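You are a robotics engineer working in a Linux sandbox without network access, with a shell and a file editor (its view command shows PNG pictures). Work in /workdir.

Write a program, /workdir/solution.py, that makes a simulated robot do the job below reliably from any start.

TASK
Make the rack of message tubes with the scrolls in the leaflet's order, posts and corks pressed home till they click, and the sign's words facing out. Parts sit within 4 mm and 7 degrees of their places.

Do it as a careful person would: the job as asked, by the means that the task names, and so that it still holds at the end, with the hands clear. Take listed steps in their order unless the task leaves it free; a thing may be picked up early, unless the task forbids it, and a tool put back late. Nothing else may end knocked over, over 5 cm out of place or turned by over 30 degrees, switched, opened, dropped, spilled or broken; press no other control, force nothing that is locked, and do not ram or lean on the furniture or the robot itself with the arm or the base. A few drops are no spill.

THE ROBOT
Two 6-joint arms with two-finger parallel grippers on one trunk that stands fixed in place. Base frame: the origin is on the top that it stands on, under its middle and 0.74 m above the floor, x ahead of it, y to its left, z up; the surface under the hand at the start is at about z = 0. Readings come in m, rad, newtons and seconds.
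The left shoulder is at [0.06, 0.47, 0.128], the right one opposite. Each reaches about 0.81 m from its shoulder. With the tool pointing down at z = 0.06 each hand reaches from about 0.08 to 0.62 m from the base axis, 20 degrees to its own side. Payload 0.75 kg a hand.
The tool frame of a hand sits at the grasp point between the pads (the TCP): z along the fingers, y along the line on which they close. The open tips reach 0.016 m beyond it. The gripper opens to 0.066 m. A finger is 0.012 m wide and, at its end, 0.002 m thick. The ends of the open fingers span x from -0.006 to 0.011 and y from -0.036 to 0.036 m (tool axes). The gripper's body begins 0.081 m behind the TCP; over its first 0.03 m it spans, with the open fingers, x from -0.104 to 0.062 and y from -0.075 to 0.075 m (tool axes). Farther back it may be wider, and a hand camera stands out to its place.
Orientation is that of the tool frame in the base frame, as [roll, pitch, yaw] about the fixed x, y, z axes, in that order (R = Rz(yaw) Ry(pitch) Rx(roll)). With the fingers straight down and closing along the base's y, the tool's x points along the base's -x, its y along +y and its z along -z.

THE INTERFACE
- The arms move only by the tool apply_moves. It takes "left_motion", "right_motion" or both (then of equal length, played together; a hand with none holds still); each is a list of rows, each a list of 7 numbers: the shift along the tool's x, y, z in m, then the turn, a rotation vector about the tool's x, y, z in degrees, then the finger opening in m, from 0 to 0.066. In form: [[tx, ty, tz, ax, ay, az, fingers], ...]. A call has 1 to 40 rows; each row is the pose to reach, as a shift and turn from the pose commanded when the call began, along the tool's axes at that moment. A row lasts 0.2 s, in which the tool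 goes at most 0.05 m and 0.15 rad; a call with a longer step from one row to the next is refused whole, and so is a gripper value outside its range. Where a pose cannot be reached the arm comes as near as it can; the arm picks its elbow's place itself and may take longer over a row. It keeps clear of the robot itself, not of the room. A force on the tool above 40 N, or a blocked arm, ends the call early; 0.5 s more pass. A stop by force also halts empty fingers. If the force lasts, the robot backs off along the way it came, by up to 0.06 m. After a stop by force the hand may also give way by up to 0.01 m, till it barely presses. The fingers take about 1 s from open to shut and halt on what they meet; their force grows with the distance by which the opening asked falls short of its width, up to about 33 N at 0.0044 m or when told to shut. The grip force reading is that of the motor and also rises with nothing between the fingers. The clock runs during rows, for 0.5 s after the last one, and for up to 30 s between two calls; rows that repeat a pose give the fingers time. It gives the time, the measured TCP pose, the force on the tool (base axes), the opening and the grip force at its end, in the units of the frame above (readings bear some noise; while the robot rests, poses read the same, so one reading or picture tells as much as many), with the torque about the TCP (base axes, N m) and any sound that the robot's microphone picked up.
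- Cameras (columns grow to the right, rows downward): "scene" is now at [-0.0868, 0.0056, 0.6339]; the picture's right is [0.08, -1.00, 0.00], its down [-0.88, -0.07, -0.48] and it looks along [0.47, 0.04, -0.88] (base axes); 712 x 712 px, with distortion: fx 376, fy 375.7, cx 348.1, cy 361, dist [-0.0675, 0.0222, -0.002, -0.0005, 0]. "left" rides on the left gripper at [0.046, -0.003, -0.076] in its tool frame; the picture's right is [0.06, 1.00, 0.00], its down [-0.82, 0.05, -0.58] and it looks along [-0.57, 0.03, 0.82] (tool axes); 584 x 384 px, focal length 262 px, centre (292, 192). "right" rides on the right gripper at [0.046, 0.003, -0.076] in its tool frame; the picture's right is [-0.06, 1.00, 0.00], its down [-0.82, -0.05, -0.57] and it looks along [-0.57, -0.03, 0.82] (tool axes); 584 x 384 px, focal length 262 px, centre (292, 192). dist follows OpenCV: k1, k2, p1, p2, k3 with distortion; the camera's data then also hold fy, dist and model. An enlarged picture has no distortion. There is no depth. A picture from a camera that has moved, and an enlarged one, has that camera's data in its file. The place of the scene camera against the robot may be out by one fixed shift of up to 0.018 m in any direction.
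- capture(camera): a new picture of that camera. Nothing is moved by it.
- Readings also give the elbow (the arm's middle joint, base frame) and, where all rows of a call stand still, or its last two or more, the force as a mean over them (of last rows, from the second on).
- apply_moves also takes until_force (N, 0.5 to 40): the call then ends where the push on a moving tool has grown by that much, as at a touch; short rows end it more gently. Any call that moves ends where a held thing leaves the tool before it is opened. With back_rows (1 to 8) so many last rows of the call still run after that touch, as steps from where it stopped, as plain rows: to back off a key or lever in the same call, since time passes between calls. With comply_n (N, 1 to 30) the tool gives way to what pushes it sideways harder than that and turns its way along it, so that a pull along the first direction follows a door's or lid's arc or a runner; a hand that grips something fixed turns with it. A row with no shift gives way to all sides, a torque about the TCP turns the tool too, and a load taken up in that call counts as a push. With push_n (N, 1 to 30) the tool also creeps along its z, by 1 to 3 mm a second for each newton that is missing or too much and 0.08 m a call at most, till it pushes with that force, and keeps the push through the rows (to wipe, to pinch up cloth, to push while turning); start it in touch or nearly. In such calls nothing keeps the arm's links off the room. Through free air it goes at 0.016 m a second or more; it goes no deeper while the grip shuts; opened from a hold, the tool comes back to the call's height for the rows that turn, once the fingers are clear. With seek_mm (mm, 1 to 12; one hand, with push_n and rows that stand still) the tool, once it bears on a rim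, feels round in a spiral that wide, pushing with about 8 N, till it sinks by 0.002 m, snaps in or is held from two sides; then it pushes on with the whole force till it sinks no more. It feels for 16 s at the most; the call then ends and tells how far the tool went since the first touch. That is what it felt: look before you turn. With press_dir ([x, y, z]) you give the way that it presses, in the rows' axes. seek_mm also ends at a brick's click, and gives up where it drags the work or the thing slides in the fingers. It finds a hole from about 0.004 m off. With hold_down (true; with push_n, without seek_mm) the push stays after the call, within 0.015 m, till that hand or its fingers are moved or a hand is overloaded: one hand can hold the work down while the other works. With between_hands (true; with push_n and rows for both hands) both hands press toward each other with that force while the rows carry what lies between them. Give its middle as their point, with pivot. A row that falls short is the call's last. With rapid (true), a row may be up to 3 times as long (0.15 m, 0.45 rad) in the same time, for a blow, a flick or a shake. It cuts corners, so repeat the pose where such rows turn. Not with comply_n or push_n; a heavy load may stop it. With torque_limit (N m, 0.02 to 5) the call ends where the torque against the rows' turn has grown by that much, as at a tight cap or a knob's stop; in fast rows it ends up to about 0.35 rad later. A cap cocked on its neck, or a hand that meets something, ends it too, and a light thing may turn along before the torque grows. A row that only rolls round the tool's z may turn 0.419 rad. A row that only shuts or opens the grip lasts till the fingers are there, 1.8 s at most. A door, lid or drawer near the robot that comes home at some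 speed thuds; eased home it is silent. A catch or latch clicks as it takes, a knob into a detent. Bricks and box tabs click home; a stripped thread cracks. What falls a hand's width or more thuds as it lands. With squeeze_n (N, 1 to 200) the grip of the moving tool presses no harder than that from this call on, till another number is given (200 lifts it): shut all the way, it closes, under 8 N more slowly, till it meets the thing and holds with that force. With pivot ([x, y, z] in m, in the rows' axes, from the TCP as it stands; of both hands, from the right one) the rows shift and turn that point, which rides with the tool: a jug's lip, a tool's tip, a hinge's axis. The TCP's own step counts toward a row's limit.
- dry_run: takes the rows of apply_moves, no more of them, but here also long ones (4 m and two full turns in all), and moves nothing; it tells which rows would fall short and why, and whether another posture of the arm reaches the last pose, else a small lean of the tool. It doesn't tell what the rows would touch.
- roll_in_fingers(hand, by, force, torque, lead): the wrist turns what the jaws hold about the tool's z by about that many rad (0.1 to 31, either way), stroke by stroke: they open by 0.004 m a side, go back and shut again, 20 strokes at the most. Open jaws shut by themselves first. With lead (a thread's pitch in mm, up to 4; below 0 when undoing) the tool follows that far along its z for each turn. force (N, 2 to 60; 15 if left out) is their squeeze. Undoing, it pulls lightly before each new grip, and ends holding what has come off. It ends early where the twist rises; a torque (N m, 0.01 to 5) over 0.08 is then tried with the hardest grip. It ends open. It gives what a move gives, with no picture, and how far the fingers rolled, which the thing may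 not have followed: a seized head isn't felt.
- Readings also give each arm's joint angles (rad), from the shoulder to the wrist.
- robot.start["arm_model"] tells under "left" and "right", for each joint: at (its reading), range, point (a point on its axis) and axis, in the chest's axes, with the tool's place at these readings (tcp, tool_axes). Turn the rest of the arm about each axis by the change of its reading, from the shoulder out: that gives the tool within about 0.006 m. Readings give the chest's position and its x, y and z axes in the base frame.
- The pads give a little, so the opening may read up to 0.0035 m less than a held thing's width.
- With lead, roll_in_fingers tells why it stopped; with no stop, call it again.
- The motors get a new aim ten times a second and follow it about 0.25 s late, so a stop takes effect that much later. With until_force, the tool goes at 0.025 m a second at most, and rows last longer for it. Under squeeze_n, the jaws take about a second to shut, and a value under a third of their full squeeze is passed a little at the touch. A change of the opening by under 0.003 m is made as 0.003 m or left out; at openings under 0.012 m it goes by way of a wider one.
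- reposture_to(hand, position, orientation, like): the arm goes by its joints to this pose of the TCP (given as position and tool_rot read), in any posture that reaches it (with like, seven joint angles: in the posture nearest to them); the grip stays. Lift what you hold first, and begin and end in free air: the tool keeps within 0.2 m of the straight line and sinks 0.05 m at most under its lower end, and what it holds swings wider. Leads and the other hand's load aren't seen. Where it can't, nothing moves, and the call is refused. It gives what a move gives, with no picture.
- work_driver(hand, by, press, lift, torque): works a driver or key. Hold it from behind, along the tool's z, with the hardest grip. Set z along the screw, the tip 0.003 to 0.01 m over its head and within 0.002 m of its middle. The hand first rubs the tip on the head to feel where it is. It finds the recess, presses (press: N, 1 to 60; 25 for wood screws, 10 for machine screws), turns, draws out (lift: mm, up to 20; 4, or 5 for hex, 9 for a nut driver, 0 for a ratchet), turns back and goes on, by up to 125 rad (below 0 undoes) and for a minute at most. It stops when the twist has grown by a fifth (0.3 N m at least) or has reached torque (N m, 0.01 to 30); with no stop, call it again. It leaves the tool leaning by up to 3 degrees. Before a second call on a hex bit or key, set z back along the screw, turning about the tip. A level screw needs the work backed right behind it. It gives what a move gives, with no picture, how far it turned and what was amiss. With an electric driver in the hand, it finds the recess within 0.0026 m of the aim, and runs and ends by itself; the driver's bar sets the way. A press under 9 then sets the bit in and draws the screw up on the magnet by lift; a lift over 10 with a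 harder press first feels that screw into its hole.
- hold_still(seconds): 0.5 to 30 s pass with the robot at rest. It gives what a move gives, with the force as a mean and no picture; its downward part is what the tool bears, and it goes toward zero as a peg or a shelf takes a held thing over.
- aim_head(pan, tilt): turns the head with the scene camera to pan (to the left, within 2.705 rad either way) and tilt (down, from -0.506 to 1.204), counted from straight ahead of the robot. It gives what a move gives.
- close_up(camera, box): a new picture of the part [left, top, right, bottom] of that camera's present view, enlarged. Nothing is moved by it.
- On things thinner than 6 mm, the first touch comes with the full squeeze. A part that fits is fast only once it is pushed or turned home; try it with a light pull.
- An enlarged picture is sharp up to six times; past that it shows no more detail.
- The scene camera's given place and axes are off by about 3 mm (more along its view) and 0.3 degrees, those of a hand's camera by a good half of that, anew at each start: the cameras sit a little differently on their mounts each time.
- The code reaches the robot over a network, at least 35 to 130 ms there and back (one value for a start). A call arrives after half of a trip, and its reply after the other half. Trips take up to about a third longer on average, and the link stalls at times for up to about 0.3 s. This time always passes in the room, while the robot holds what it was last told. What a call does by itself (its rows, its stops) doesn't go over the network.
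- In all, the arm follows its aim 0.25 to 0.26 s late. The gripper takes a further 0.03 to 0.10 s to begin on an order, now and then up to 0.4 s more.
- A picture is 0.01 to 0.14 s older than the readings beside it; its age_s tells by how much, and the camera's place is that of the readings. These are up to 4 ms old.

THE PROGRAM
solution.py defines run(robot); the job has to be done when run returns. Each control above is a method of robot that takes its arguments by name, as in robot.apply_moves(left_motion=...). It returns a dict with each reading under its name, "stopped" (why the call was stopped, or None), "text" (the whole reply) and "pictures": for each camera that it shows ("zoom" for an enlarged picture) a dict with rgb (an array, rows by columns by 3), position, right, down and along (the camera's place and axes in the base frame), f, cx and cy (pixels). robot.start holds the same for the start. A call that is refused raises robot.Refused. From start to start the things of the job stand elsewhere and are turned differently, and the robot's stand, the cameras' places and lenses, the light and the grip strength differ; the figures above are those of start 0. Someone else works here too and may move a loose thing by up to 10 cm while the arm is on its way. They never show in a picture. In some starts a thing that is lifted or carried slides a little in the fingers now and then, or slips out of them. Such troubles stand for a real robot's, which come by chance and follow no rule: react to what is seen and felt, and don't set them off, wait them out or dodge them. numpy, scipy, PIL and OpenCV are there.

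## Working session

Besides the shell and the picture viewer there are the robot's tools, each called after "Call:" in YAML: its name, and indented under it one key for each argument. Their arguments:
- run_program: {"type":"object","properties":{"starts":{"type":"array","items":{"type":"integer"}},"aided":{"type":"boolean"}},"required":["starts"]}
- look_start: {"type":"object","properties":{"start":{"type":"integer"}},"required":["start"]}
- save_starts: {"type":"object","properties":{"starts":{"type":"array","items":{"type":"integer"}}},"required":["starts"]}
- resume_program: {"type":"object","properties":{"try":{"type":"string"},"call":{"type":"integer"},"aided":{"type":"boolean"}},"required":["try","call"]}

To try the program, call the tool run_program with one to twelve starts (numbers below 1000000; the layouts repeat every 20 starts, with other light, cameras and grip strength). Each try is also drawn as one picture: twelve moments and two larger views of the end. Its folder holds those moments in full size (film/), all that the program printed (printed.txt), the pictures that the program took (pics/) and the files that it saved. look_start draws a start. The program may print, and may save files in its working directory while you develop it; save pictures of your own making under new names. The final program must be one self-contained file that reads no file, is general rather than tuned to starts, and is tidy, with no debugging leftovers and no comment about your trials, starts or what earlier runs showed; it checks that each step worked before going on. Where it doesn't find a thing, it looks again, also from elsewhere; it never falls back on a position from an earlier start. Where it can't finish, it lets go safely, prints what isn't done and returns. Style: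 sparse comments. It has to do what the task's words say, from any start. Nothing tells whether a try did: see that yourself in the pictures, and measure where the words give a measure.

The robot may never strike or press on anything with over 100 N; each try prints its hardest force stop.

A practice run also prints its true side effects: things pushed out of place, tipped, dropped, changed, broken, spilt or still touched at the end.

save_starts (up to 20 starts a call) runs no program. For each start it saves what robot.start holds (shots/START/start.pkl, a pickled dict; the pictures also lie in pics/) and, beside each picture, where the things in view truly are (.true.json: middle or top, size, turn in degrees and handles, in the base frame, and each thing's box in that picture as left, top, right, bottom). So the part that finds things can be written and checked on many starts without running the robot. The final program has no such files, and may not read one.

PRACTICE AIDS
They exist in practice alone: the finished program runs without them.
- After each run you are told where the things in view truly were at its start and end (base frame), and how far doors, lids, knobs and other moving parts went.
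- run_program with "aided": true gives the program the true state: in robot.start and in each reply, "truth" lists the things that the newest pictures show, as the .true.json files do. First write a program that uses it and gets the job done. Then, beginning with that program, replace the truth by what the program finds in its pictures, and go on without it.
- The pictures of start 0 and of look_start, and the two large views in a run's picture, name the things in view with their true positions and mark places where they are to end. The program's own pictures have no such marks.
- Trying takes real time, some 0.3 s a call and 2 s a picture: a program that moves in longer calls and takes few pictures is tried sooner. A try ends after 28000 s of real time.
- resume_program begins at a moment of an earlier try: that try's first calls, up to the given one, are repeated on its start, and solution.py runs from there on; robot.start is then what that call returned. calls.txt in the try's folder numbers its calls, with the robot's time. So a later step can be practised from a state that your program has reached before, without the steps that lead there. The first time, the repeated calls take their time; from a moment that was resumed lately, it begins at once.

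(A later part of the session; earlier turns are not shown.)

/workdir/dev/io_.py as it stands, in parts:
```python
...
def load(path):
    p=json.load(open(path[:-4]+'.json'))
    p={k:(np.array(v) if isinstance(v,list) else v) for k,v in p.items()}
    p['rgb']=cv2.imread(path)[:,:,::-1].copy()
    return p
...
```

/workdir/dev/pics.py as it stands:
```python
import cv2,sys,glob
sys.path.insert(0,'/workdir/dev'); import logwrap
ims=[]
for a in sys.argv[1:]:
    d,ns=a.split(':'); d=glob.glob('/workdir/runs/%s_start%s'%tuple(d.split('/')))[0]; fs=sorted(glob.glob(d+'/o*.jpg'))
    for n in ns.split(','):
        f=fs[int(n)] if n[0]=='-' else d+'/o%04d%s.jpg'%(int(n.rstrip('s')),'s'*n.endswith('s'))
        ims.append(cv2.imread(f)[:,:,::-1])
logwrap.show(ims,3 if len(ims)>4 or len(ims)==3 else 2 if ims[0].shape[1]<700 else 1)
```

```bash
cd /workdir; awk '/STEP 3 /,/STEP 6 /' runs/015_start3/notes.txt | cut -c1-130; awk '/STEP 9 /,/STEP 10 /' runs/015_start3/notes.txt | cut -c1-130;  awk '/STEP 14 /,/SETBACK/' runs/015_start3/notes.txt | cut -c1-130
```

```text
[139] STEP 3 plate 0
[139] PLAN plate cost 0.714 left from [-95.3   0.1  21.8] up 1.0 pitch 12 goal cpu 0.0
[143]   fit plate r7 [ 0.2  0.9 -1.3  5.9  0.1  0.1] 0.879 
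[146]   sink 1 [ 0.2  0.4  0.4  1.  -3.4  1.1] push 0.9 snap
[147]   grip 0 42.8
[152]   fit plate r4 [-0.1 -0.3 -0.1 -5.4 -2.8  1.7] 0.787 
[152]   fit plate r12 [-0.  -0.   0.   0.  -0.7  0. ] 0.788 
[152]   fit base r5 [-1.6 -1.7  0.4  0.2  0.5 -9.9] 0.809 
[153]   peck [ 0.3  0.2 -1.   2.9 -5.8 -3.1] push -0.1 snap
[155]   sink 2 [-0.4  0.8 -0.4  4.4  4.9 -3.1] push 1.2 snap
[157]   grip 56 55.6
[158] STEP 4 tube -0.08
[158] PLAN tube cost 1.02 left from [-39.9 292.4  53.3] up 1.0 pitch 32 goal cpu 0.3
[161]   fit tube r7 [ 0.2 -0.2 -0.3  0.  -2.  -0. ] 0.468 
[164]   sink 1 [-0.7  0.5 -2.   4.5  8.2  1.8] push -2.1 snap
[165]   grip 0 24
[170]   fit tube r4 [ 0.5 -0.   0.3  6.7 -2.5  0. ] 0.434 
[170]   fit tube r12 [ -0.4   0.3  -0.1 -18.9 -21.3  -0.2] 0.44 
[170]   fit base r5 [ 0.2  0.1 -0.  -0.7 -2.3 -1.4] 0.667 
[171]   peck [-0.4 -0.7 -1.5 -0.4 -1.1  1. ] push -11.7 snap
[172]   sink 1 [-0.9  1.  -0.9  4.4  0.3 -0.5] push -0.3 snap
[174]   peck [ 0.3 -0.2 -0.3 -1.7 -3.1 -2.3] push 0.5 snap
[175]   sink 1 [-0.   0.3 -0.6  0.1 -2.2 -2.2] push 1.0 snap
[176]   sink 1 [-0. -0.  6. -0. -0. -0.] push 3.7 snap
[178]   grip 34 34
[179] STEP 5 tube -0.04
[179] PLAN tube cost 0.7 left from [126.6 398.4  52.9] up 1.0 pitch 22 goal cpu 0.2
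[182]   fit tube r7 [ 2.4 -1.9 -0.3 -1.7 -0.2 -0. ] 0.487 
[185]   sink 1 [-0.7 -0.4  0.1  3.5 -0.1 -3.4] push 1.9 snap
[186]   grip 0 24.8
[191]   fit tube r4 [-0.2  1.4  1.1 19.8 -9.9  0. ] 0.442 
[191]   fit tube r12 [ -0.8   1.6   1.3 -36.1 -21.7  -0.8] 0.504 
[191]   fit base r5 [-0.2 -0.   0.2 -0.9 -2.6 -0.5] 0.671 
[192]   peck [ 0.3 -0.1  4.1 -3.3 -3.  -3.6] push -1.0 snap
[195]   sink 3 [-0.9  2.1 -4.8 11.   6.4 -3.1] push -0.7 snap
[197]   peck [-0.   0.4 -1.  -2.  -1.4  2.3] push 1.5 snap
[198]   sink 1 [ 0.   0.5 -0.3 -0.2 -0.5  2.3] push 1.2 snap
[199]   sink 1 [ 0.  -0.1  6.   0.7 -1.7 -5.3] push 4.0 snap
[201]   grip 34 34.8
[202] STEP 6 tube 0
[284] STEP 9 scroll 0.08
[284] PLAN scroll cost 1.27 right from [  72.  -307.    46.2] up 1.0 pitch 32 goal cpu 0.1
[288]   fit scroll r7 [ -0.5  -0.    0.    6.9 -10.2   0. ] 0.808 
[291]   sink 1 [-0.6 -0.5 -0.3 -2.7  3.5  1.2] push 1.4 snap
[292]   grip 0 12
[297]   fit scroll r4 [ -0.4   0.3  -0.5 -12.   -3.2  -0.1] 0.864 
[297]   fit scroll r12 [ 0.1  0.2 -0.2 -5.8  1.3 -0.1] 0.868 
[297]   fit base r5 [-0.2  0.1 -0.1  0.1 -2.4 -0.9] 0.647 
[297]   fit tube r4 [ 0.6 -0.2  0.2  5.9 25.5  0. ] 0.449 
[298]   peck [-0.2  0.4 -2.7 -4.  -1.5  3.2] push -18.4 snap
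[298]   sink 0 [-0.2  0.4  0.3 -4.  -1.5  3.2] push -18.4 snap
[301]   grip 24 24
[302] STEP 10 scroll 0.04
[373] STEP 14 cork 0.08
[373] PLAN cork cost 0.749 left from [-19.1 361.   20. ] up 1.0 pitch 12 goal cpu 0.3
[377]   fit cork r7 [ 0.5  0.2  0.1 -0.3 -1.2 -0. ] 0.867 
[380]   sink 1 [-1.4  0.9  0.   6.1  0.1 -5.6] push 2.5 snap
[381]   grip 0 24
[386]   fit cork r4 [ 0.4 -0.3 -0.4 -0.3 -3.4  0. ] 0.488 unlocated
[386]   fit cork r12 [  1.   -0.1  -1.1  -5.6 -23.6  -0. ] 0.53 unlocated
[386]   fit base r5 [-0.3 -0.   0.2  0.5 -2.8  1. ] 0.595 unlocated
[386]   fit tube r4 [ 0.8 -0.2 -0.1  3.5 35.1  0. ] 0.456 unlocated
[387]   peck [-0.4  0.4  0.  -1.  -1.8  2.8] push 1.8 
[388]   sink 1 [-0.2  0.3  0.  -1.  -1.8  2.8] push 2.2 
[389]    bear 5 [-1.4 -0.1 -4.2  1.7  9.1  1.7] 
[390]    bear 8 [-1.2  0.  -1.3  1.9  4.6 -0. ] 
[391]    bear 11 [-0.5  0.2 -0.6 -1.1  2.6 -0.3] 
[392]    bear 14 [-1.1 -0.4 -1.  -1.2  4.8  0.5] snap
[394]   grip 35 35.2
[395] STEP 15 cork 0.04
[395] PLAN cork cost 0.805 left from [ 26.7 275.   20. ] up 1.0 pitch 12 goal cpu 0.3
[398]   fit cork r7 [ 0.5  0.3  0.2 -0.1 -1.2 -0. ] 0.855 
[401]   sink 1 [-1.1  0.8 -0.2  2.5  0.7  0.8] push 1.3 snap
[402]   grip 0 24
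[407]   fit cork r4 [ 0.6 -0.6 -0.6 -1.4  2.  -0. ] 0.544 
[407]   fit cork r12 [ 1.2 -2.6 -2.8 18.6  5.1  0.1] 0.512 
[407]   fit base r5 [-0.1 -0.   0.3 -0.2 -1.9 -1.6] 0.662 
[407]   fit tube r4 [ -1.    0.4   0.6   3.4 -15.7   0. ] 0.499 
[408]   peck [ 0.5  0.1  0.5 -4.5 -4.3 -3.8] push -3.8 
[413]   sink 5 [ 0.6 -0.2  1.5 -6.3 -3.  -4.2] push 3.9 
[414]   peck [ 0.1 -0.2  0.6 -6.3 -5.2 -6.8] push 0.7 
[416]   sink 2 [-0.8  0.4  1.5 -6.3 -3.  -4.2] push 4.0 
[417]   peck [-0.3 -0.8  0.5 -3.  -4.6 -4.1] push 1.5 
[419]   sink 2 [-0.3 -1.5  1.3 -5.3 -4.7 -0.8] push 3.9 
[420]    bear 5 [-0.2 -0.1 -0.1  0.   0.   0. ] 
[421]    bear 8 [-1.3 -0.  -0.5  1.9  0.9  2. ] 
[422]    bear 11 [-3.9  2.5 -5.6 18.4 14.8 -1.3] 
[423]    bear 14 [-0.7  0.2 -0.2  2.7  1.4  2. ] 
[424]    bear 17 [-0.7  1.6 -0.4  5.8  1.8 -0.9] 
[425]    bear 20 [-0.4  0.9  0.   4.5  2.3  0.9] 
[429]   fit cork r4 [ 0.8 -1.9  1.5  1.3  0.9  0. ] 0.382 
[429]   fit cork r12 [ -0.5   0.7   3.1 -53.8 -31.4  -0.4] 0.592 
[429]   fit base r5 [ 0.1 -0.   0.2  0.1 -2.1  0. ] 0.662 
[429]   fit tube r4 [ 0.1 -0.   0.8  0.  -6.8 -0. ] 0.53 
[430]   peck [-0.6  0.9 -0.7  3.9 -4.9 -5.3] push 1.8 
[430]   sink 0 [-0.6  0.9  0.3  3.9 -4.9 -5.3] push 1.8 
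[431]    bear 5 [ 0.1 -0.3 -1.1  3.2 -1.7  0.5] 
[432]    bear 8 [-0.2  0.  -0.1  0.5 -0.9  2.2] 
[433]    bear 11 [-0.5  0.4 -0.1  1.8  0.9 -0. ] 
[434]    bear 14 [-1.1  1.1 -0.3  4.1  3.2  1.8] 
[435]    bear 17 [-2.   1.7 -0.3  3.5  4.  -1.3] 
[436]    bear 20 [-1.3  0.4 -1.7  2.7  1.4  0.1] 
[440]   fit cork r4 [ 0.  -0.2  0.8  2.4  0.5  0. ] 0.494 
[440]   fit cork r12 [ -0.5   1.1   1.2 -60.7 -30.6  -0.2] 0.531 
[440]   fit base r5 [-0.7  0.5  0.5  0.2 -1.7  1.5] 0.633 
[440]   fit tube r4 [-0.   0.2  0.4 -6.3 -1.1 -0. ] 0.528 
[441]   peck [-0.4  0.6 -1.7  0.2 -2.4 -6.7] push -5.9 
[441]   sink 0 [-0.4  0.6 -0.7  0.2 -2.4 -6.7] push -5.9 
[442]    bear 5 [-0.6  0.4 -0.9  3.6  1.8  1. ] 
[443]    bear 8 [-0.8 -0.3 -0.2  0.   0.   0. ] 
[444]    bear 11 [-1.3  1.4 -0.1  8.1  4.1 -0.2] 
[445]    bear 14 [-1.4  1.9 -0.1  7.2  3.6  0.9] 
[446]    bear 17 [-1.4  1.1 -0.1  5.8 -0.4 -1.6] 
[447]    bear 20 [-0.4  0.5 -0.1  5.4 -1.8 -1.5] 
[451]   fit cork r4 [-0.1  0.1  0.3  3.7 -0.2  0. ] 0.505 
[451]   fit cork r12 [ -0.2   1.2   1.1 -61.2 -19.   -0.2] 0.542 
[451]   fit base r5 [ 0.2  0.1  0.2  0.3 -2.   0.5] 0.644 
[451]   fit tube r4 [ 0.2  0.2  0.3 -0.5  2.3 -0. ] 0.538 
[452]   peck [-0.8 -0.  -0.2  3.  -0.4 -6.8] push -0.1 
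[453]   sink 1 [-1.3  0.2 -0.2  3.  -0.4 -4.7] push 1.3 
[454]    bear 5 [-0.3 -0.4 -0.3 -0.3  0.9 -2.2] 
[455]    bear 8 [-1.4  0.8 -0.5  6.5  3.   0.7] 
[456]    bear 11 [-1.5  0.1 -0.3  6.  -2.3 -1.4] 
[457]    bear 14 [-0.4  0.9 -0.1  8.2 -2.7  0.6] 
[458]    bear 17 [-0.8  2.  -0.1  7.3  0.1  0.2] 
[459]    bear 20 [-0.4  0.8 -0.2  6.3 -3.3  0.6] 
[459] SETBACK the cork didn't click home
```

View /workdir/runs/015_start3/film.png

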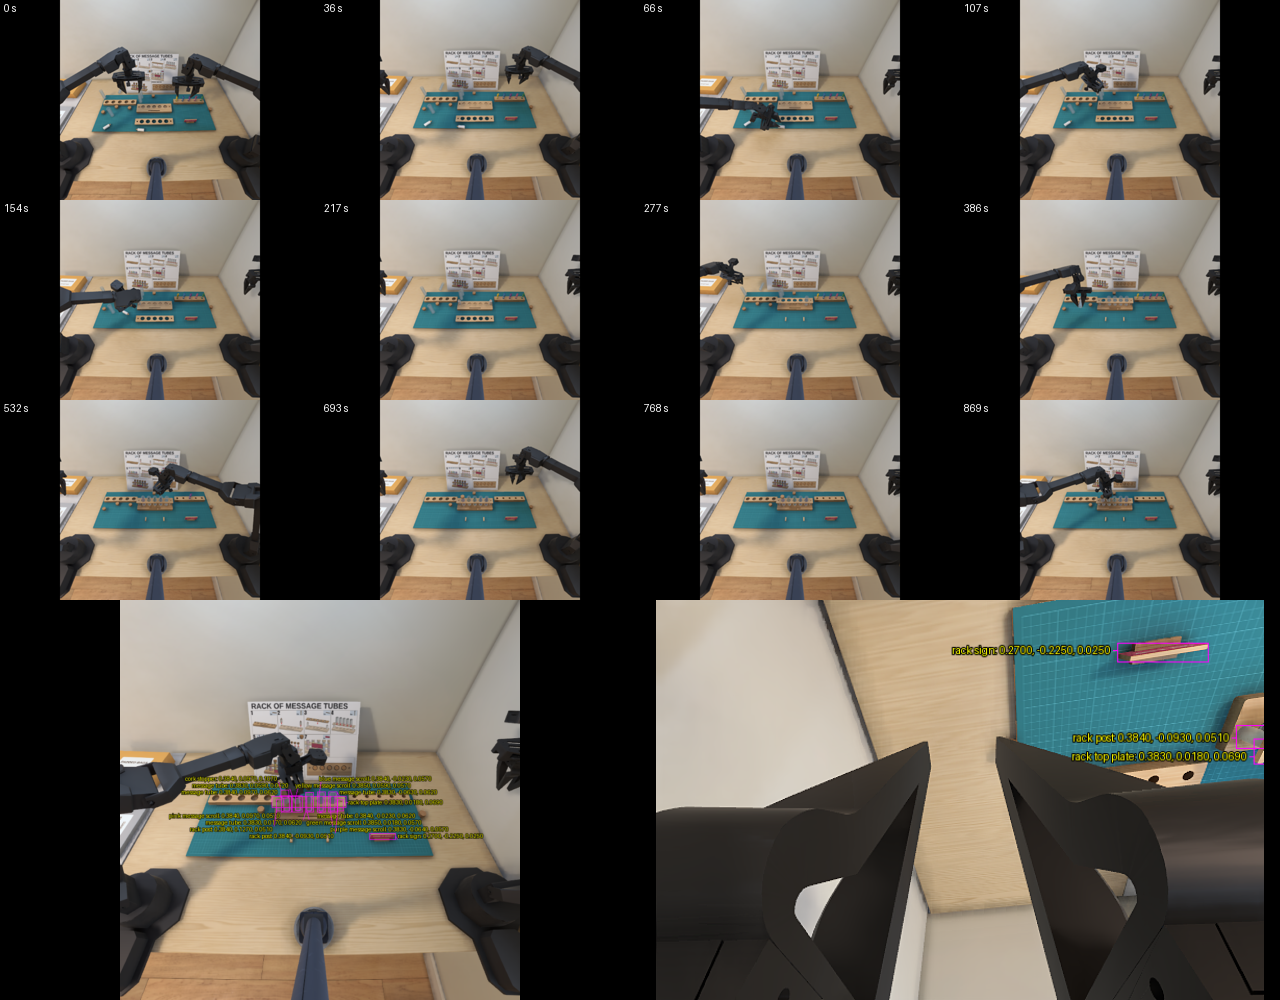

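```bash
cd /workdir; python3 dev/pics.py 015/3:386,407,429,386s,407s,429s; python3 -c "
import cv2; a=cv2.imread('/workdir/v/a.png'); print(a.shape)"
```

```text
(1424, 2136, 3)
```

View /workdir/v/a.png

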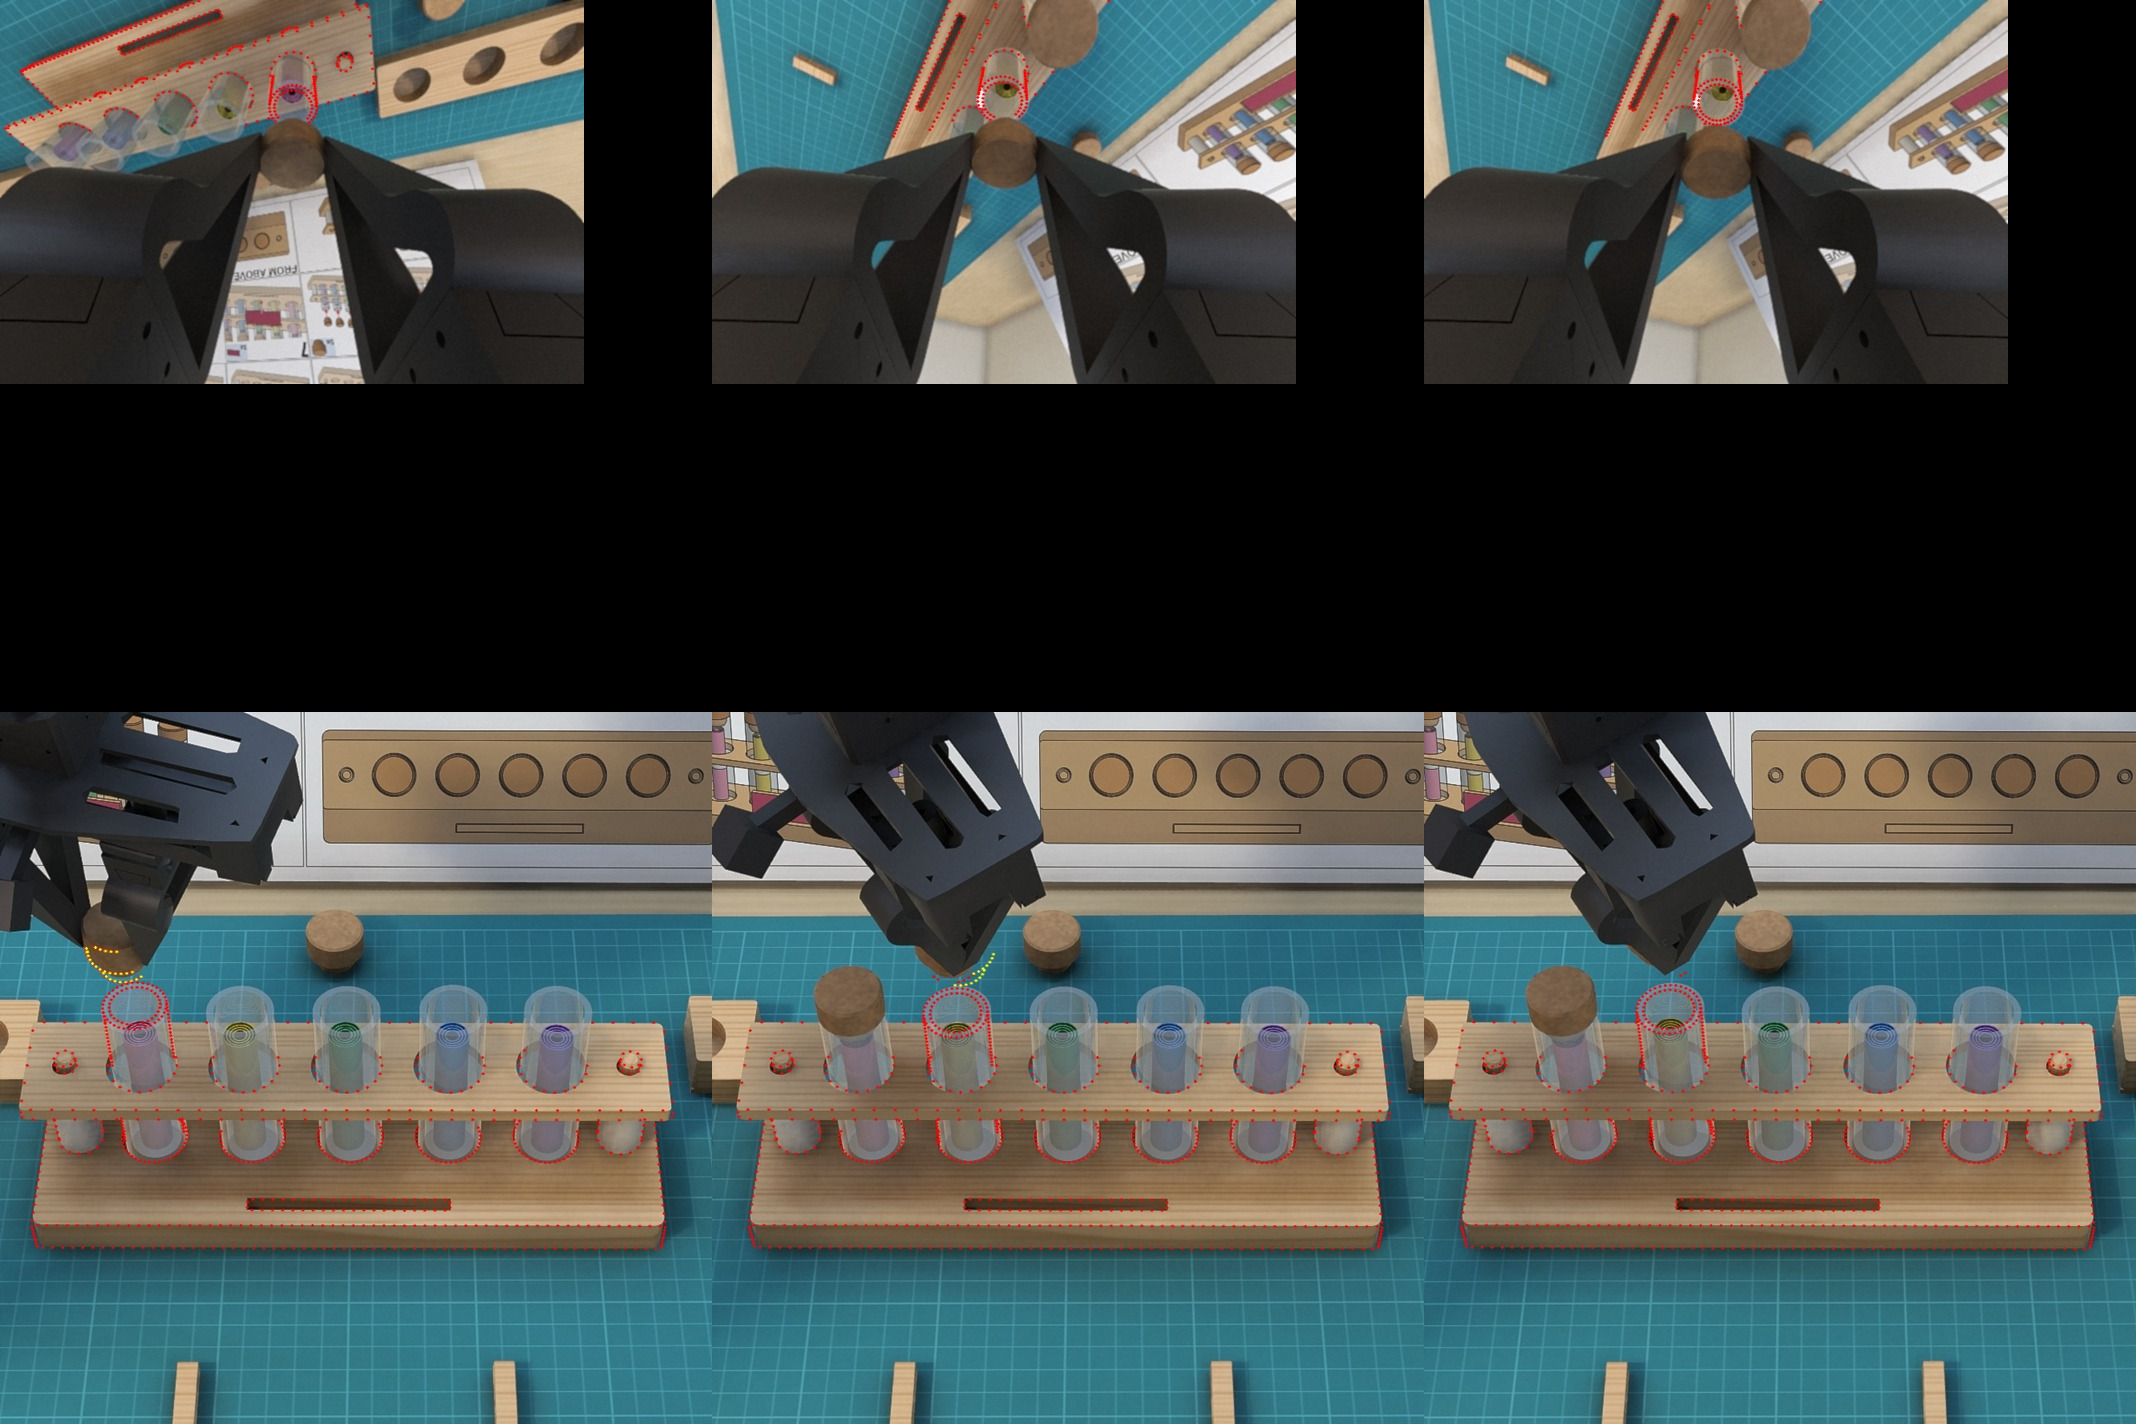

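```bash
cd /workdir; awk '/STEP 14 /,/SETBACK/' runs/015_start1/notes.txt | cut -c1-130; grep -E "fit base" runs/015_start1/notes.txt | cut -c1-80 | head -12; awk '/STEP 0 /,/STEP 2/' runs/015_start1/notes.txt | grep -vE "grip|r12" | cut -c1-130
```

```text
[379] STEP 14 cork 0.08
[379] PLAN cork cost 0.763 left from [-190.8   70.5   10.5] up 1.0 pitch 12 goal cpu 0.3
[383]   fit cork r7 [ 0.9  1.  -0.  -1.1 -0.5 -0. ] 0.878 
[386]   sink 1 [-0.7  0.2 -0.9  2.8  2.1  0.6] push -0.1 snap
[387]   grip 0 24.2
[392]   fit cork r4 [ 0.1 -0.1 -0.2 -1.5  0.2  0. ] 0.598 
[392]   fit cork r12 [  0.9  -2.3  -2.5 -61.3 -19.4   0. ] 0.501 
[392]   fit base r5 [ 0.3 -0.1 -0.2 -0.3 -0.8  0.1] 0.667 
[392]   fit tube r4 [-0.1  0.9  0.2 -3.4  6.7 -0. ] 0.455 
[393]   peck [ 0.2 -0.7  0.7  0.7 -1.3 -2.3] push -0.8 
[394]   sink 1 [ 0.5 -0.9  0.   2.6 -0.6 -2.4] push -1.2 
[395]    bear 5 [-0.2  2.  -4.8 12.1  4.9 -2. ] 
[396]    bear 8 [-0.3  0.6 -0.5  5.5 -3.1 -1.1] 
[397]    bear 11 [-0.3  0.4 -0.3  6.8 -3.6 -4.8] 
[398]    bear 14 [-0.3  0.4 -0.3  5.9 -4.  -4.9] 
[399]    bear 17 [-0.8  0.9 -0.4  7.3  0.7 -4.6] 
[400]    bear 20 [-0.9  0.6 -0.5  9.  -4.  -6.8] 
[405]   fit cork r4 [-0.1 -0.7  1.1 -1.  -1.   0. ] 0.57 
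[405]   fit cork r12 [-0.   0.   0.1 -3.5 -1.3  0. ] 0.587 
[405]   fit base r5 [-0.   0.5 -0.4 -0.6  0.1 -0.1] 0.669 
[405]   fit tube r4 [ 0.4  0.   0.1 -8.6 11.  -0. ] 0.458 
[406]   peck [ 0.3 -1.   0.7  3.3 -2.2 -5.1] push -2.0 
[407]   sink 1 [ 0.3 -1.2 -0.1  3.3 -2.2 -5.2] push -1.2 
[408]    bear 5 [ 0.9  3.2 -4.4 20.  -1.4  0.4] 
[409]    bear 8 [-0.3  1.1 -0.4  8.1 -2.7 -4.4] 
[410]    bear 11 [-1.3  0.7 -0.6 12.1 -4.7 -8. ] 
[411]    bear 14 [-0.6  0.4 -0.1 11.1 -9.7 -8.3] 
[412]    bear 17 [-0.7  0.4 -0.2 12.  -7.9 -9.7] 
[413]    bear 20 [-0.6  0.2 -0.   9.9 -7.2 -8.9] 
[418]   fit cork r4 [ 0.1 -0.1  0.2 -1.6 -4.7 -0.1] 0.579 
[418]   fit cork r12 [  0.4  -0.1  -0.2 -12.6 -29.   -0.3] 0.58 
[418]   fit base r5 [ 0.1  0.7 -0.4 -0.6 -1.5  0.6] 0.681 
[418]   fit tube r4 [ 0.3 -0.1  0.1  1.3 -4.4  0. ] 0.442 
[419]   peck [ 0.6 -1.   0.9 -1.6  0.6 -1.1] push -1.3 
[420]   sink 1 [ 0.7 -1.2  0.4 -1.7  0.6 -1.2] push -0.4 
[421]    bear 5 [-1.7  0.3 -4.2  3.7 11.4  2. ] 
[422]    bear 8 [-1.7 -0.3 -0.8  1.2  6.9  2.9] 
[423]    bear 11 [-1.4  1.  -0.5  1.8  8.9  2. ] 
[424]    bear 14 [-0.6  0.4 -0.1 -2.6  8.2  1.3] 
[425]    bear 17 [-0.7  0.7  0.1 -0.8  7.5  6.7] 
[426]    bear 20 [-0.2  0.6 -0.2 -5.2  6.8  6. ] 
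[430]   fit cork r4 [-0.1  0.   0.3 -0.3 -2.9 -0. ] 0.562 
[430]   fit cork r12 [  0.1  -0.    0.1 -10.1 -18.3  -0.1] 0.574 
[430]   fit base r5 [-0.8 -0.1  0.   0.3 -3.5  0.4] 0.655 
[430]   fit tube r4 [-0.2 -0.1  0.2  6.  -0.8  0. ] 0.473 
[431]   peck [ 0.6 -0.4  0.6 -0.6 -2.   3.3] push -0.4 
[432]   sink 1 [ 0.3  0.1 -0.9  0.3 -0.2  3.2] push 0.4 
[433]    bear 5 [-2.1  0.4 -3.8  5.6 10.6  1.1] 
[434]    bear 8 [-0.8  0.3 -0.4  3.2  4.   0.3] 
[435]    bear 11 [-0.3  0.2 -0.2  0.9  1.8  0. ] 
[436]    bear 14 [-1.1  1.3 -0.4  1.5  7.1  1.8] 
[437]    bear 17 [-0.5  1.1  0.1  3.2  6.2  3.2] 
[438]    bear 20 [-0.7  1.2 -0.2  3.2  6.2  4.1] 
[438] SETBACK the cork didn't click home
[88]   fit base r5 [-0.1 -0.1  0.2 -0.3 -1.5 -0.4] 0.815 
[130]   fit base r5 [-0.7  2.   0.5  0.7 -1.2  7.5] 0.799 
[170]   fit base r5 [ -0.8  -1.2   0.    0.4  -0.7 -16.4] 0.78 
[188]   fit base r5 [-0.1  0.4 -0.1 -0.6 -0.  -1.7] 0.665 
[213]   fit base r5 [ 0.2 -0.2 -0.2  1.4  2.2  3.3] 0.676 
[234]   fit base r5 [ 0.  -0.1 -0.1  2.6  1.8  0.8] 0.651 
[255]   fit base r5 [ 0.1  0.  -0.3  0.5  2.1 -2.3] 0.706 
[276]   fit base r5 [-0.  -0.  -0.2  0.2 -0.5  1.3] 0.713 
[301]   fit base r5 [-0.   0.  -0.1 -0.3  0.  -1. ] 0.64 
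[318]   fit base r5 [-0.2 -0.   0.1 -0.  -0.4  1.1] 0.647 
[336]   fit base r5 [-0.  -0.   0.2  0.2 -0.5 -0.3] 0.671 
[353]   fit base r5 [-0.  -0.   0.2 -0.2 -0.3 -0.1] 0.689 
[39] STEP 0 post 0.11
[39] PLAN post cost 7.87 left from [-87.7 151.6  19. ] up -0.0 pitch 90 (array([-42.5, 191.7,  19. ]), 0) cpu 1.1
[43]   fit post r7 [-0.2 -0.3  0.7  0.8  0.1 -1.3] 0.859 
[48]   sink 3 [-0.7  0.   0.6 -0.   1.1 -1.9] push 4.6 
[54]   fit post r4 [ 0.  -0.5  1.4  1.7  1.   1.5] 0.76 
[57]   sink 2 [-0.8  0.2  3.5  6.2  2.2  1.7] push 7.0 
[60] PLAN post cost 4.78 left from [-30.8 170.2  19. ] up 0.0 pitch 60 (array([-130.,  260.,   10.]), 1) cpu 0.7
[63]   fit post r7 [ 2.   1.7  0.5  0.3  0.2 10.1] 0.93 
[66]   sink 1 [-0.7  0.1 -0.2  2.4 -0.1  1.1] push 1.4 
[72]   fit post r4 [-0.2  1.8 -0.1  2.4  0.8 -0. ] 0.804 
[73]   sink 0 [-0.1 -0.5  7.1 -3.4 -3.  -1.2] push 2.2 
[76] PLAN post cost 0.307 left from [-130.1  259.5   35. ] up 1.0 pitch 12 goal cpu 0.1
[79]   fit post r7 [ 0.5 -0.4  0.2 -1.1  1.  -0. ] 0.878 
[82]   sink 1 [-1.4 -0.4 -0.6  1.7  7.4  1.3] push 1.0 
[88]   fit post r4 [ 0.1  0.1 -0.3 -2.1  5.7 -0. ] 0.719 
[88]   fit base r5 [-0.1 -0.1  0.2 -0.3 -1.5 -0.4] 0.815 
[89]   peck [-0.1 -0.8  0.2 -3.7 -3.5 -2.4] push 1.0 
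[91]   sink 2 [-0.7  0.2 -1.6  4.3  4.  -2.4] push -0.1 
[92]    bear 5 [-0.2  0.3 -1.7  3.6  2.   0.2] 
[93]    bear 8 [-0.1 -0.1 -0.2 -0.1 -1.4  0.2] 
[94]    bear 11 [-0.2  0.3 -0.2  1.5  1.3  0. ] 
[95]    bear 14 [-0.9  0.6 -0.2  3.   2.7  0.1] 
[96]    bear 17 [-0.8  0.9 -1.2  5.2  4.7  0.1] snap
[99] STEP 1 post -0.11
[99] PLAN post cost 4.69 left from [-96.7 197.5  19.2] up -0.0 pitch 52 (array([ -30., -180.,   10.]), 1) cpu 0.8
[102]   fit post r7 [-1.   0.9  0.4  0.3 -0.5 -4.3] 0.872 
[105]   sink 1 [ 0.1 -0.3 -0.4  2.3 -1.4 -0.3] push -2.1 snap
[111]   fit post r4 [ 0.2 -0.5  1.3 -6.8 -2.8  0. ] 0.742 
[114]   sink 2 [-0.  -1.   6.2 -6.2 -0.3  3.1] push 3.4 snap
[117] PLAN post cost 0.306 right from [ -30. -181.   35.] up 1.0 pitch 12 goal cpu 0.1
[121]   fit post r7 [-0.   0.5  0.1  0.1 -0.1 -0. ] 0.894 
[124]   sink 1 [-0.1 -0.3  0.3  1.   0.4 -2.4] push 1.4 
[130]   fit post r4 [ 0.5  0.7 -1.   8.8  1.7  0. ] 0.703 
[130]   fit base r5 [-0.7  2.   0.5  0.7 -1.2  7.5] 0.799 
[131]   peck [ 0.4  0.2  1.8  1.1 -5.5 -0.1] push 2.0 
[132]   sink 1 [-0.9 -0.  -1.9 -3.6  1.6 -1.4] push 0.7 
[133]    bear 5 [-0.3 -0.6 -1.6 -5.4  2.8  1.8] 
[134]    bear 8 [-0.4 -0.3 -0.3 -0.8  0.6  0. ] 
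[135]    bear 11 [-0.3 -0.6 -0.3 -3.2  2.4 -0. ] 
[136]    bear 14 [-0.7 -0.8 -0.3 -4.   3.  -2. ] 
[137]    bear 17 [-1.  -1.3 -1.3 -4.8  3.6  2. ] snap
[140] STEP 2
```

```bash
cd /workdir; python3 - <<'EOF'
import pickle,numpy as np
np.set_printoptions(precision=2,suppress=True,linewidth=200)
for d,rs in (('015_start1',[range(91,98),range(393,402)]),('015_start3',[range(388,394),range(419,426)])):
    L=pickle.load(open('runs/%s/log.pkl'%d,'rb'))
    for r in rs:
        for i in r:
            x=L[i][2]; print(d,i,np.array(x['left_ft_force']),np.array(x['left_wrist_torque']),x['left_gripper_width'],x['left_gripper_force'],np.array(x['left_joint angles'])[[0,1,3,4,5,6]],x.get('heard'))
        print()
print(L[392][2]['text'])
print([(i,l[2].get('heard')) for i,l in enumerate(L) if l[2].get('heard')])
L=pickle.load(open('runs/015_start1/log.pkl','rb'))
print([(i,l[2].get('heard')) for i,l in enumerate(L) if l[2].get('heard')])
EOF
tail -22 runs/015_start1/notes.txt | cut -c1-140
```

```text
015_start1 91 [-2.   1.6  3.8] [ 0.01 -0.01  0.  ] 0.0166 25.9 [ 0.8   0.37  1.63  0.03  0.94 -0.04] None
015_start1 92 [-3.8  3.6  4.5] [-0.29 -0.31  0.  ] 0.0166 26.1 [ 0.8   0.37  1.63  0.03  0.94 -0.04] None
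015_start1 93 [-1.   0.9  9.8] [-0.21 -0.33 -0.01] 0.0166 26.0 [ 0.8   0.37  1.63  0.03  0.94 -0.03] None
015_start1 94 [-0.9  1.9 12.5] [-0.3  -0.33  0.  ] 0.0166 26.0 [ 0.8   0.37  1.63  0.03  0.94 -0.03] None
015_start1 95 [-2.2  2.  13.6] [-0.32 -0.41 -0.05] 0.0166 25.9 [ 0.8   0.37  1.63  0.03  0.95 -0.03] None
015_start1 96 [ 1.2 -1.9 16. ] [-0.33 -0.36 -0.01] 0.0166 25.7 [ 0.8   0.38  1.63  0.03  0.95 -0.03] snap
015_start1 97 [ 4.2 -1.8  1.9] [ 0.16  0.32 -0.03] 0.0166 25.5 [ 0.8   0.38  1.63  0.03  0.95 -0.03] None

015_start1 393 [ 2.7 -3.4  6.9] [ 0.33  0.12 -0.06] 0.0242 25.8 [ 0.81  0.38  1.39  0.11  1.19 -0.41] None
015_start1 394 [ 2.6 -3.5  7. ] [0.31 0.14 0.02] 0.0242 25.7 [ 0.81  0.38  1.4   0.11  1.19 -0.41] None
015_start1 395 [-4.2  5.1  2.6] [-0.37 -0.16  0.  ] 0.0242 25.7 [ 0.81  0.38  1.4   0.11  1.19 -0.41] None
015_start1 396 [-0.8 -0.7 10.1] [-0.04 -0.13 -0.02] 0.0242 26.2 [ 0.81  0.39  1.4   0.1   1.19 -0.41] None
015_start1 397 [ 0.3 -0.6 13.3] [-0.24  0.01  0.07] 0.0242 25.5 [ 0.81  0.39  1.4   0.09  1.19 -0.41] None
015_start1 398 [ 1.5 -4.7 17.3] [-0.31 -0.09  0.09] 0.0242 26.0 [ 0.82  0.39  1.4   0.09  1.19 -0.41] None
015_start1 399 [ 6.9 -9.6 22. ] [-0.11  0.13  0.03] 0.0242 25.7 [ 0.82  0.39  1.4   0.08  1.2  -0.41] None
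015_start1 400 [ 4.5 -7.9 22.2] [-0.39 -0.22  0.02] 0.0242 26.2 [ 0.82  0.39  1.4   0.07  1.2  -0.41] None
015_start1 401 [-1.5  1.1 -9. ] [-0.32 -0.12  0.  ] 0.0242 25.9 [ 0.82  0.37  1.31  0.07  1.31 -0.4 ] None

015_start3 388 [ 1.4 -3.7  6.4] [0.3  0.29 0.03] 0.024 32.5 [ 0.9   0.4   1.36 -0.11  1.22  0.52] None
015_start3 389 [ 1.2 -2.4  5.2] [-0.09 -0.18 -0.02] 0.024 33.4 [ 0.9   0.41  1.36 -0.1   1.22  0.52] None
015_start3 390 [ 1.3 -1.2 10. ] [-0.08 -0.29 -0.03] 0.024 32.8 [ 0.9   0.41  1.36 -0.1   1.22  0.52] None
015_start3 391 [10.2 -9.7 19.4] [0.27 0.   0.  ] 0.024 33.1 [ 0.9   0.41  1.37 -0.1   1.22  0.52] None
015_start3 392 [ 6.3 -4.9 17.8] [-0.2  -0.31 -0.04] 0.024 32.7 [ 0.9   0.41  1.37 -0.09  1.22  0.52] snap
015_start3 393 [ 1.3 -0.9  2.6] [0.14 0.19 0.  ] 0.024 32.7 [ 0.9   0.41  1.37 -0.1   1.22  0.52] None

015_start3 419 [-1.5 -0.7  8.5] [0.11 0.06 0.01] 0.024 33.2 [ 0.92  0.46  1.27 -0.01  1.19 -0.18] None
015_start3 420 [ 3.4 -3.6 11.7] [0.   0.24 0.03] 0.024 33.0 [ 0.92  0.46  1.27 -0.01  1.19 -0.18] None
015_start3 421 [ 10.4 -12.7  19.4] [0.24 0.43 0.  ] 0.024 32.9 [ 0.93  0.46  1.27 -0.01  1.19 -0.18] None
015_start3 422 [-4.8  5.2  8.1] [-0.27 -0.09 -0.02] 0.024 33.2 [ 0.93  0.46  1.28 -0.01  1.2  -0.18] None
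015_start3 423 [ 6.8 -7.2 20.4] [-0.54 -0.01  0.01] 0.024 33.2 [ 0.93  0.46  1.28 -0.01  1.2  -0.17] None
015_start3 424 [ 6.2 -7.1 22.9] [-0.43  0.    0.02] 0.024 33.1 [ 0.93  0.46  1.28 -0.02  1.21 -0.17] None
015_start3 425 [ 10.5 -13.2  27.7] [-0.49 -0.07  0.01] 0.024 32.6 [ 0.93  0.46  1.28 -0.02  1.21 -0.17] None

t: 582.2
left_position: [0.3819, 0.0918, 0.1211]
left_tool_rot: [3.136, 0.169, 2.74]
left_ft_force: [6.3, -4.9, 17.8]
left_wrist_torque: [-0.2, -0.31, -0.04]
left_gripper_width: 0.024
left_gripper_force: 32.7
left_joint angles: [0.901, 0.408, 0.0, 1.37, -0.091, 1.218, 0.524]
left_elbow: [0.1678, 0.334, 0.3801]
right_position: [0.2524, -0.4499, 0.2955]
right_tool_rot: [-3.14, -0.018, -3.135]
right_ft_force: [4.1, 1.0, 1.2]
right_wrist_torque: [-0.01, -0.11, -0.01]
right_gripper_width: 0.024
right_gripper_force: 0.0
right_joint angles: [0.103, -0.504, 0.0, 1.82, 0.0, 1.845, 0.094]
right_elbow: [-0.0328, -0.4799, 0.4189]
left joints allow a turn about the tool's z of: [3.491, -2.443]
chest position: [0.0, 0.0, 0.128]
chest axes: [[1.0, 0.0, 0.0002], [0.0, 1.0, 0.0], [-0.0002, 0.0, 1.0]]
head pan, tilt: [0.0, 0.899]
heard: snap
[(77, 'snap'), (136, 'snap'), (392, 'snap')]
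[(96, 'snap'), (137, 'snap')]
[518]   fit cork r12 [ -0.1   0.1   0.8 -23.3 -19.6   0. ] 0.612 
[518]   fit base r5 [ 0.6  0.1 -0.2  0.2  2.4 -5.2] 0.631 
[518]   fit tube r4 [ -0.3  -0.4  -0.1  -2.6 -16.2   0. ] 0.406 
[519]   peck [ 0.  -0.5 -0.2 -3.9  0.7  1.9] push 0.1 
[520]   sink 1 [ 0.2 -0.6  0.1 -3.9  0.7  1.8] push 0.4 
[521]    bear 5 [-1.6  1.7 -4.9 13.2 12.2  0.2] 
[522]    bear 8 [-0.8  0.6 -0.5  3.7  3.4  0.1] 
[523]    bear 11 [-0.1  0.1 -0.2  1.3 -1.4 -1.8] 
[524]    bear 14 [-0.3  0.1 -0.2  2.1  0.6 -0.8] 
[525]    bear 17 [-0.5  0.  -0.7  0.7  0.7 -0. ] 
[526]    bear 20 [-0.3  0.2 -0.3  1.5  1.3  0. ] 
[526] SETBACK the cork didn't click home
[526] RECOVER
[563] SURVEY c[ 106 -102   20]:1.36 c[ -43 -281   20]:1.34 c[135 332  20]:1.27 c[-14 371  20]:1.00
[563] PLAN cork cost 0.811 left from [-111.2  435.   284.6] up 1.0 pitch 8 goal cpu 0.1
[568]   fit cork r4 [ 0.2 -1.1  1.1  3.6  0.7  0.1] 0.526 
[568]   fit cork r12 [ -0.1   2.3   2.4 147.    1.7   4.2] 0.626 
[568]   fit base r5 [  1.6   4.3  -0.2   0.   -0.4 -13.2] 0.395 
[568]   fit tube r4 [ 1.1 -0.4 -0.1  7.2 33.   0. ] 0.264 
[569]   peck [  1.4 -10.7  40.5 -81.6 -50.2   7.4] push 33.2 
[569]   sink 0 [  1.4 -10.7  41.5 -81.6 -50.2   7.4] push 33.2 
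[570] SETBACK stopped in row 11 (left hand): the force on the tool passed its limit at 40 N (the readings are from after the stop); the comm
```

```bash
cd /workdir; cat runs/015_start0/notes.txt | grep -vE "bear|r12" | cut -c1-330 | tail -14; python3 dev/pics.py 015/0:81,119s; python3 - <<'EOF'
import pickle,numpy as np
L=pickle.load(open('/workdir/runs/015_start0/log.pkl','rb'))
for i,l in enumerate(L[:100]):
    t=l[2].get('truth')
    if t: print(i,l[0],l[2].get('t'),[(x.get('middle')) for x in t if 'post' in str(x.get('name',x))])
EOF
```

```text
[78] STEP 1 post -0.11
[78] PLAN post cost 5.35 left from [-179.8   91.7   11.2] up 0.1 pitch 60 (array([ -30., -240.,   10.]), 1) cpu 0.8
[81]   fit post r7 [   3.     1.6    2.6   -4.8   50.8 -166.7] 0.149 
[81] SETBACK the post is not where it was
[81] RECOVER
[82]   grip 36.5 36.5
[119] SURVEY t[142 460  12]:1.03 t[ 30 282  53]:0.92 t[111 329  52]:0.90 t[150 104  53]:0.82 t[115 158  53]:0.77 p[189  83   9]:0.98 c[  -6 -167   20]:1.32 c[148 264  20]:1.30 c[ 24 330  20]:1.21 c[  37 -406   20]:1.09 c[124  40  20]:1.07
[119] PLAN none post
[119] SETBACK no post can be gripped
[119] RECOVER
[120]   grip 66 65.9
[157] SURVEY t[142 460  12]:1.06 t[ 31 282  53]:0.91 t[110 329  52]:0.90 t[187 113  15]:0.77 t[115 158  53]:0.77 p[188  73   9]:0.99 c[148 264  20]:1.31 c[ 24 330  20]:1.18 c[  -6 -167   20]:1.15 c[124  40  20]:1.07 c[  37 -406   20]:1.05
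[157] PLAN none post
[157] SETBACK no post can be gripped
0 start 0.0 [None, None]
4 capture None [None, None]
5 close_up None [None, None]
6 close_up None [None, None]
7 close_up None [None, None]
8 close_up None [None, None]
11 capture None [None, None]
14 capture None [None, None]
17 capture None [None, None]
20 capture None [None, None]
23 capture None [None, None]
27 capture None [None, None]
30 capture None [None, None]
33 capture None [None, None]
36 capture None [None, None]
39 capture None [None, None]
43 capture None [None, None]
51 capture None [None, None]
52 close_up None [None, None]
60 capture None [None, None]
68 capture None [None, None]
69 close_up None [None, None]
81 capture None [None, None]
86 close_up None [None, None]
87 close_up None [None, None]
88 close_up None [None, None]
91 capture None [None, None]
94 capture None [None, None]
97 capture None [None, None]
```

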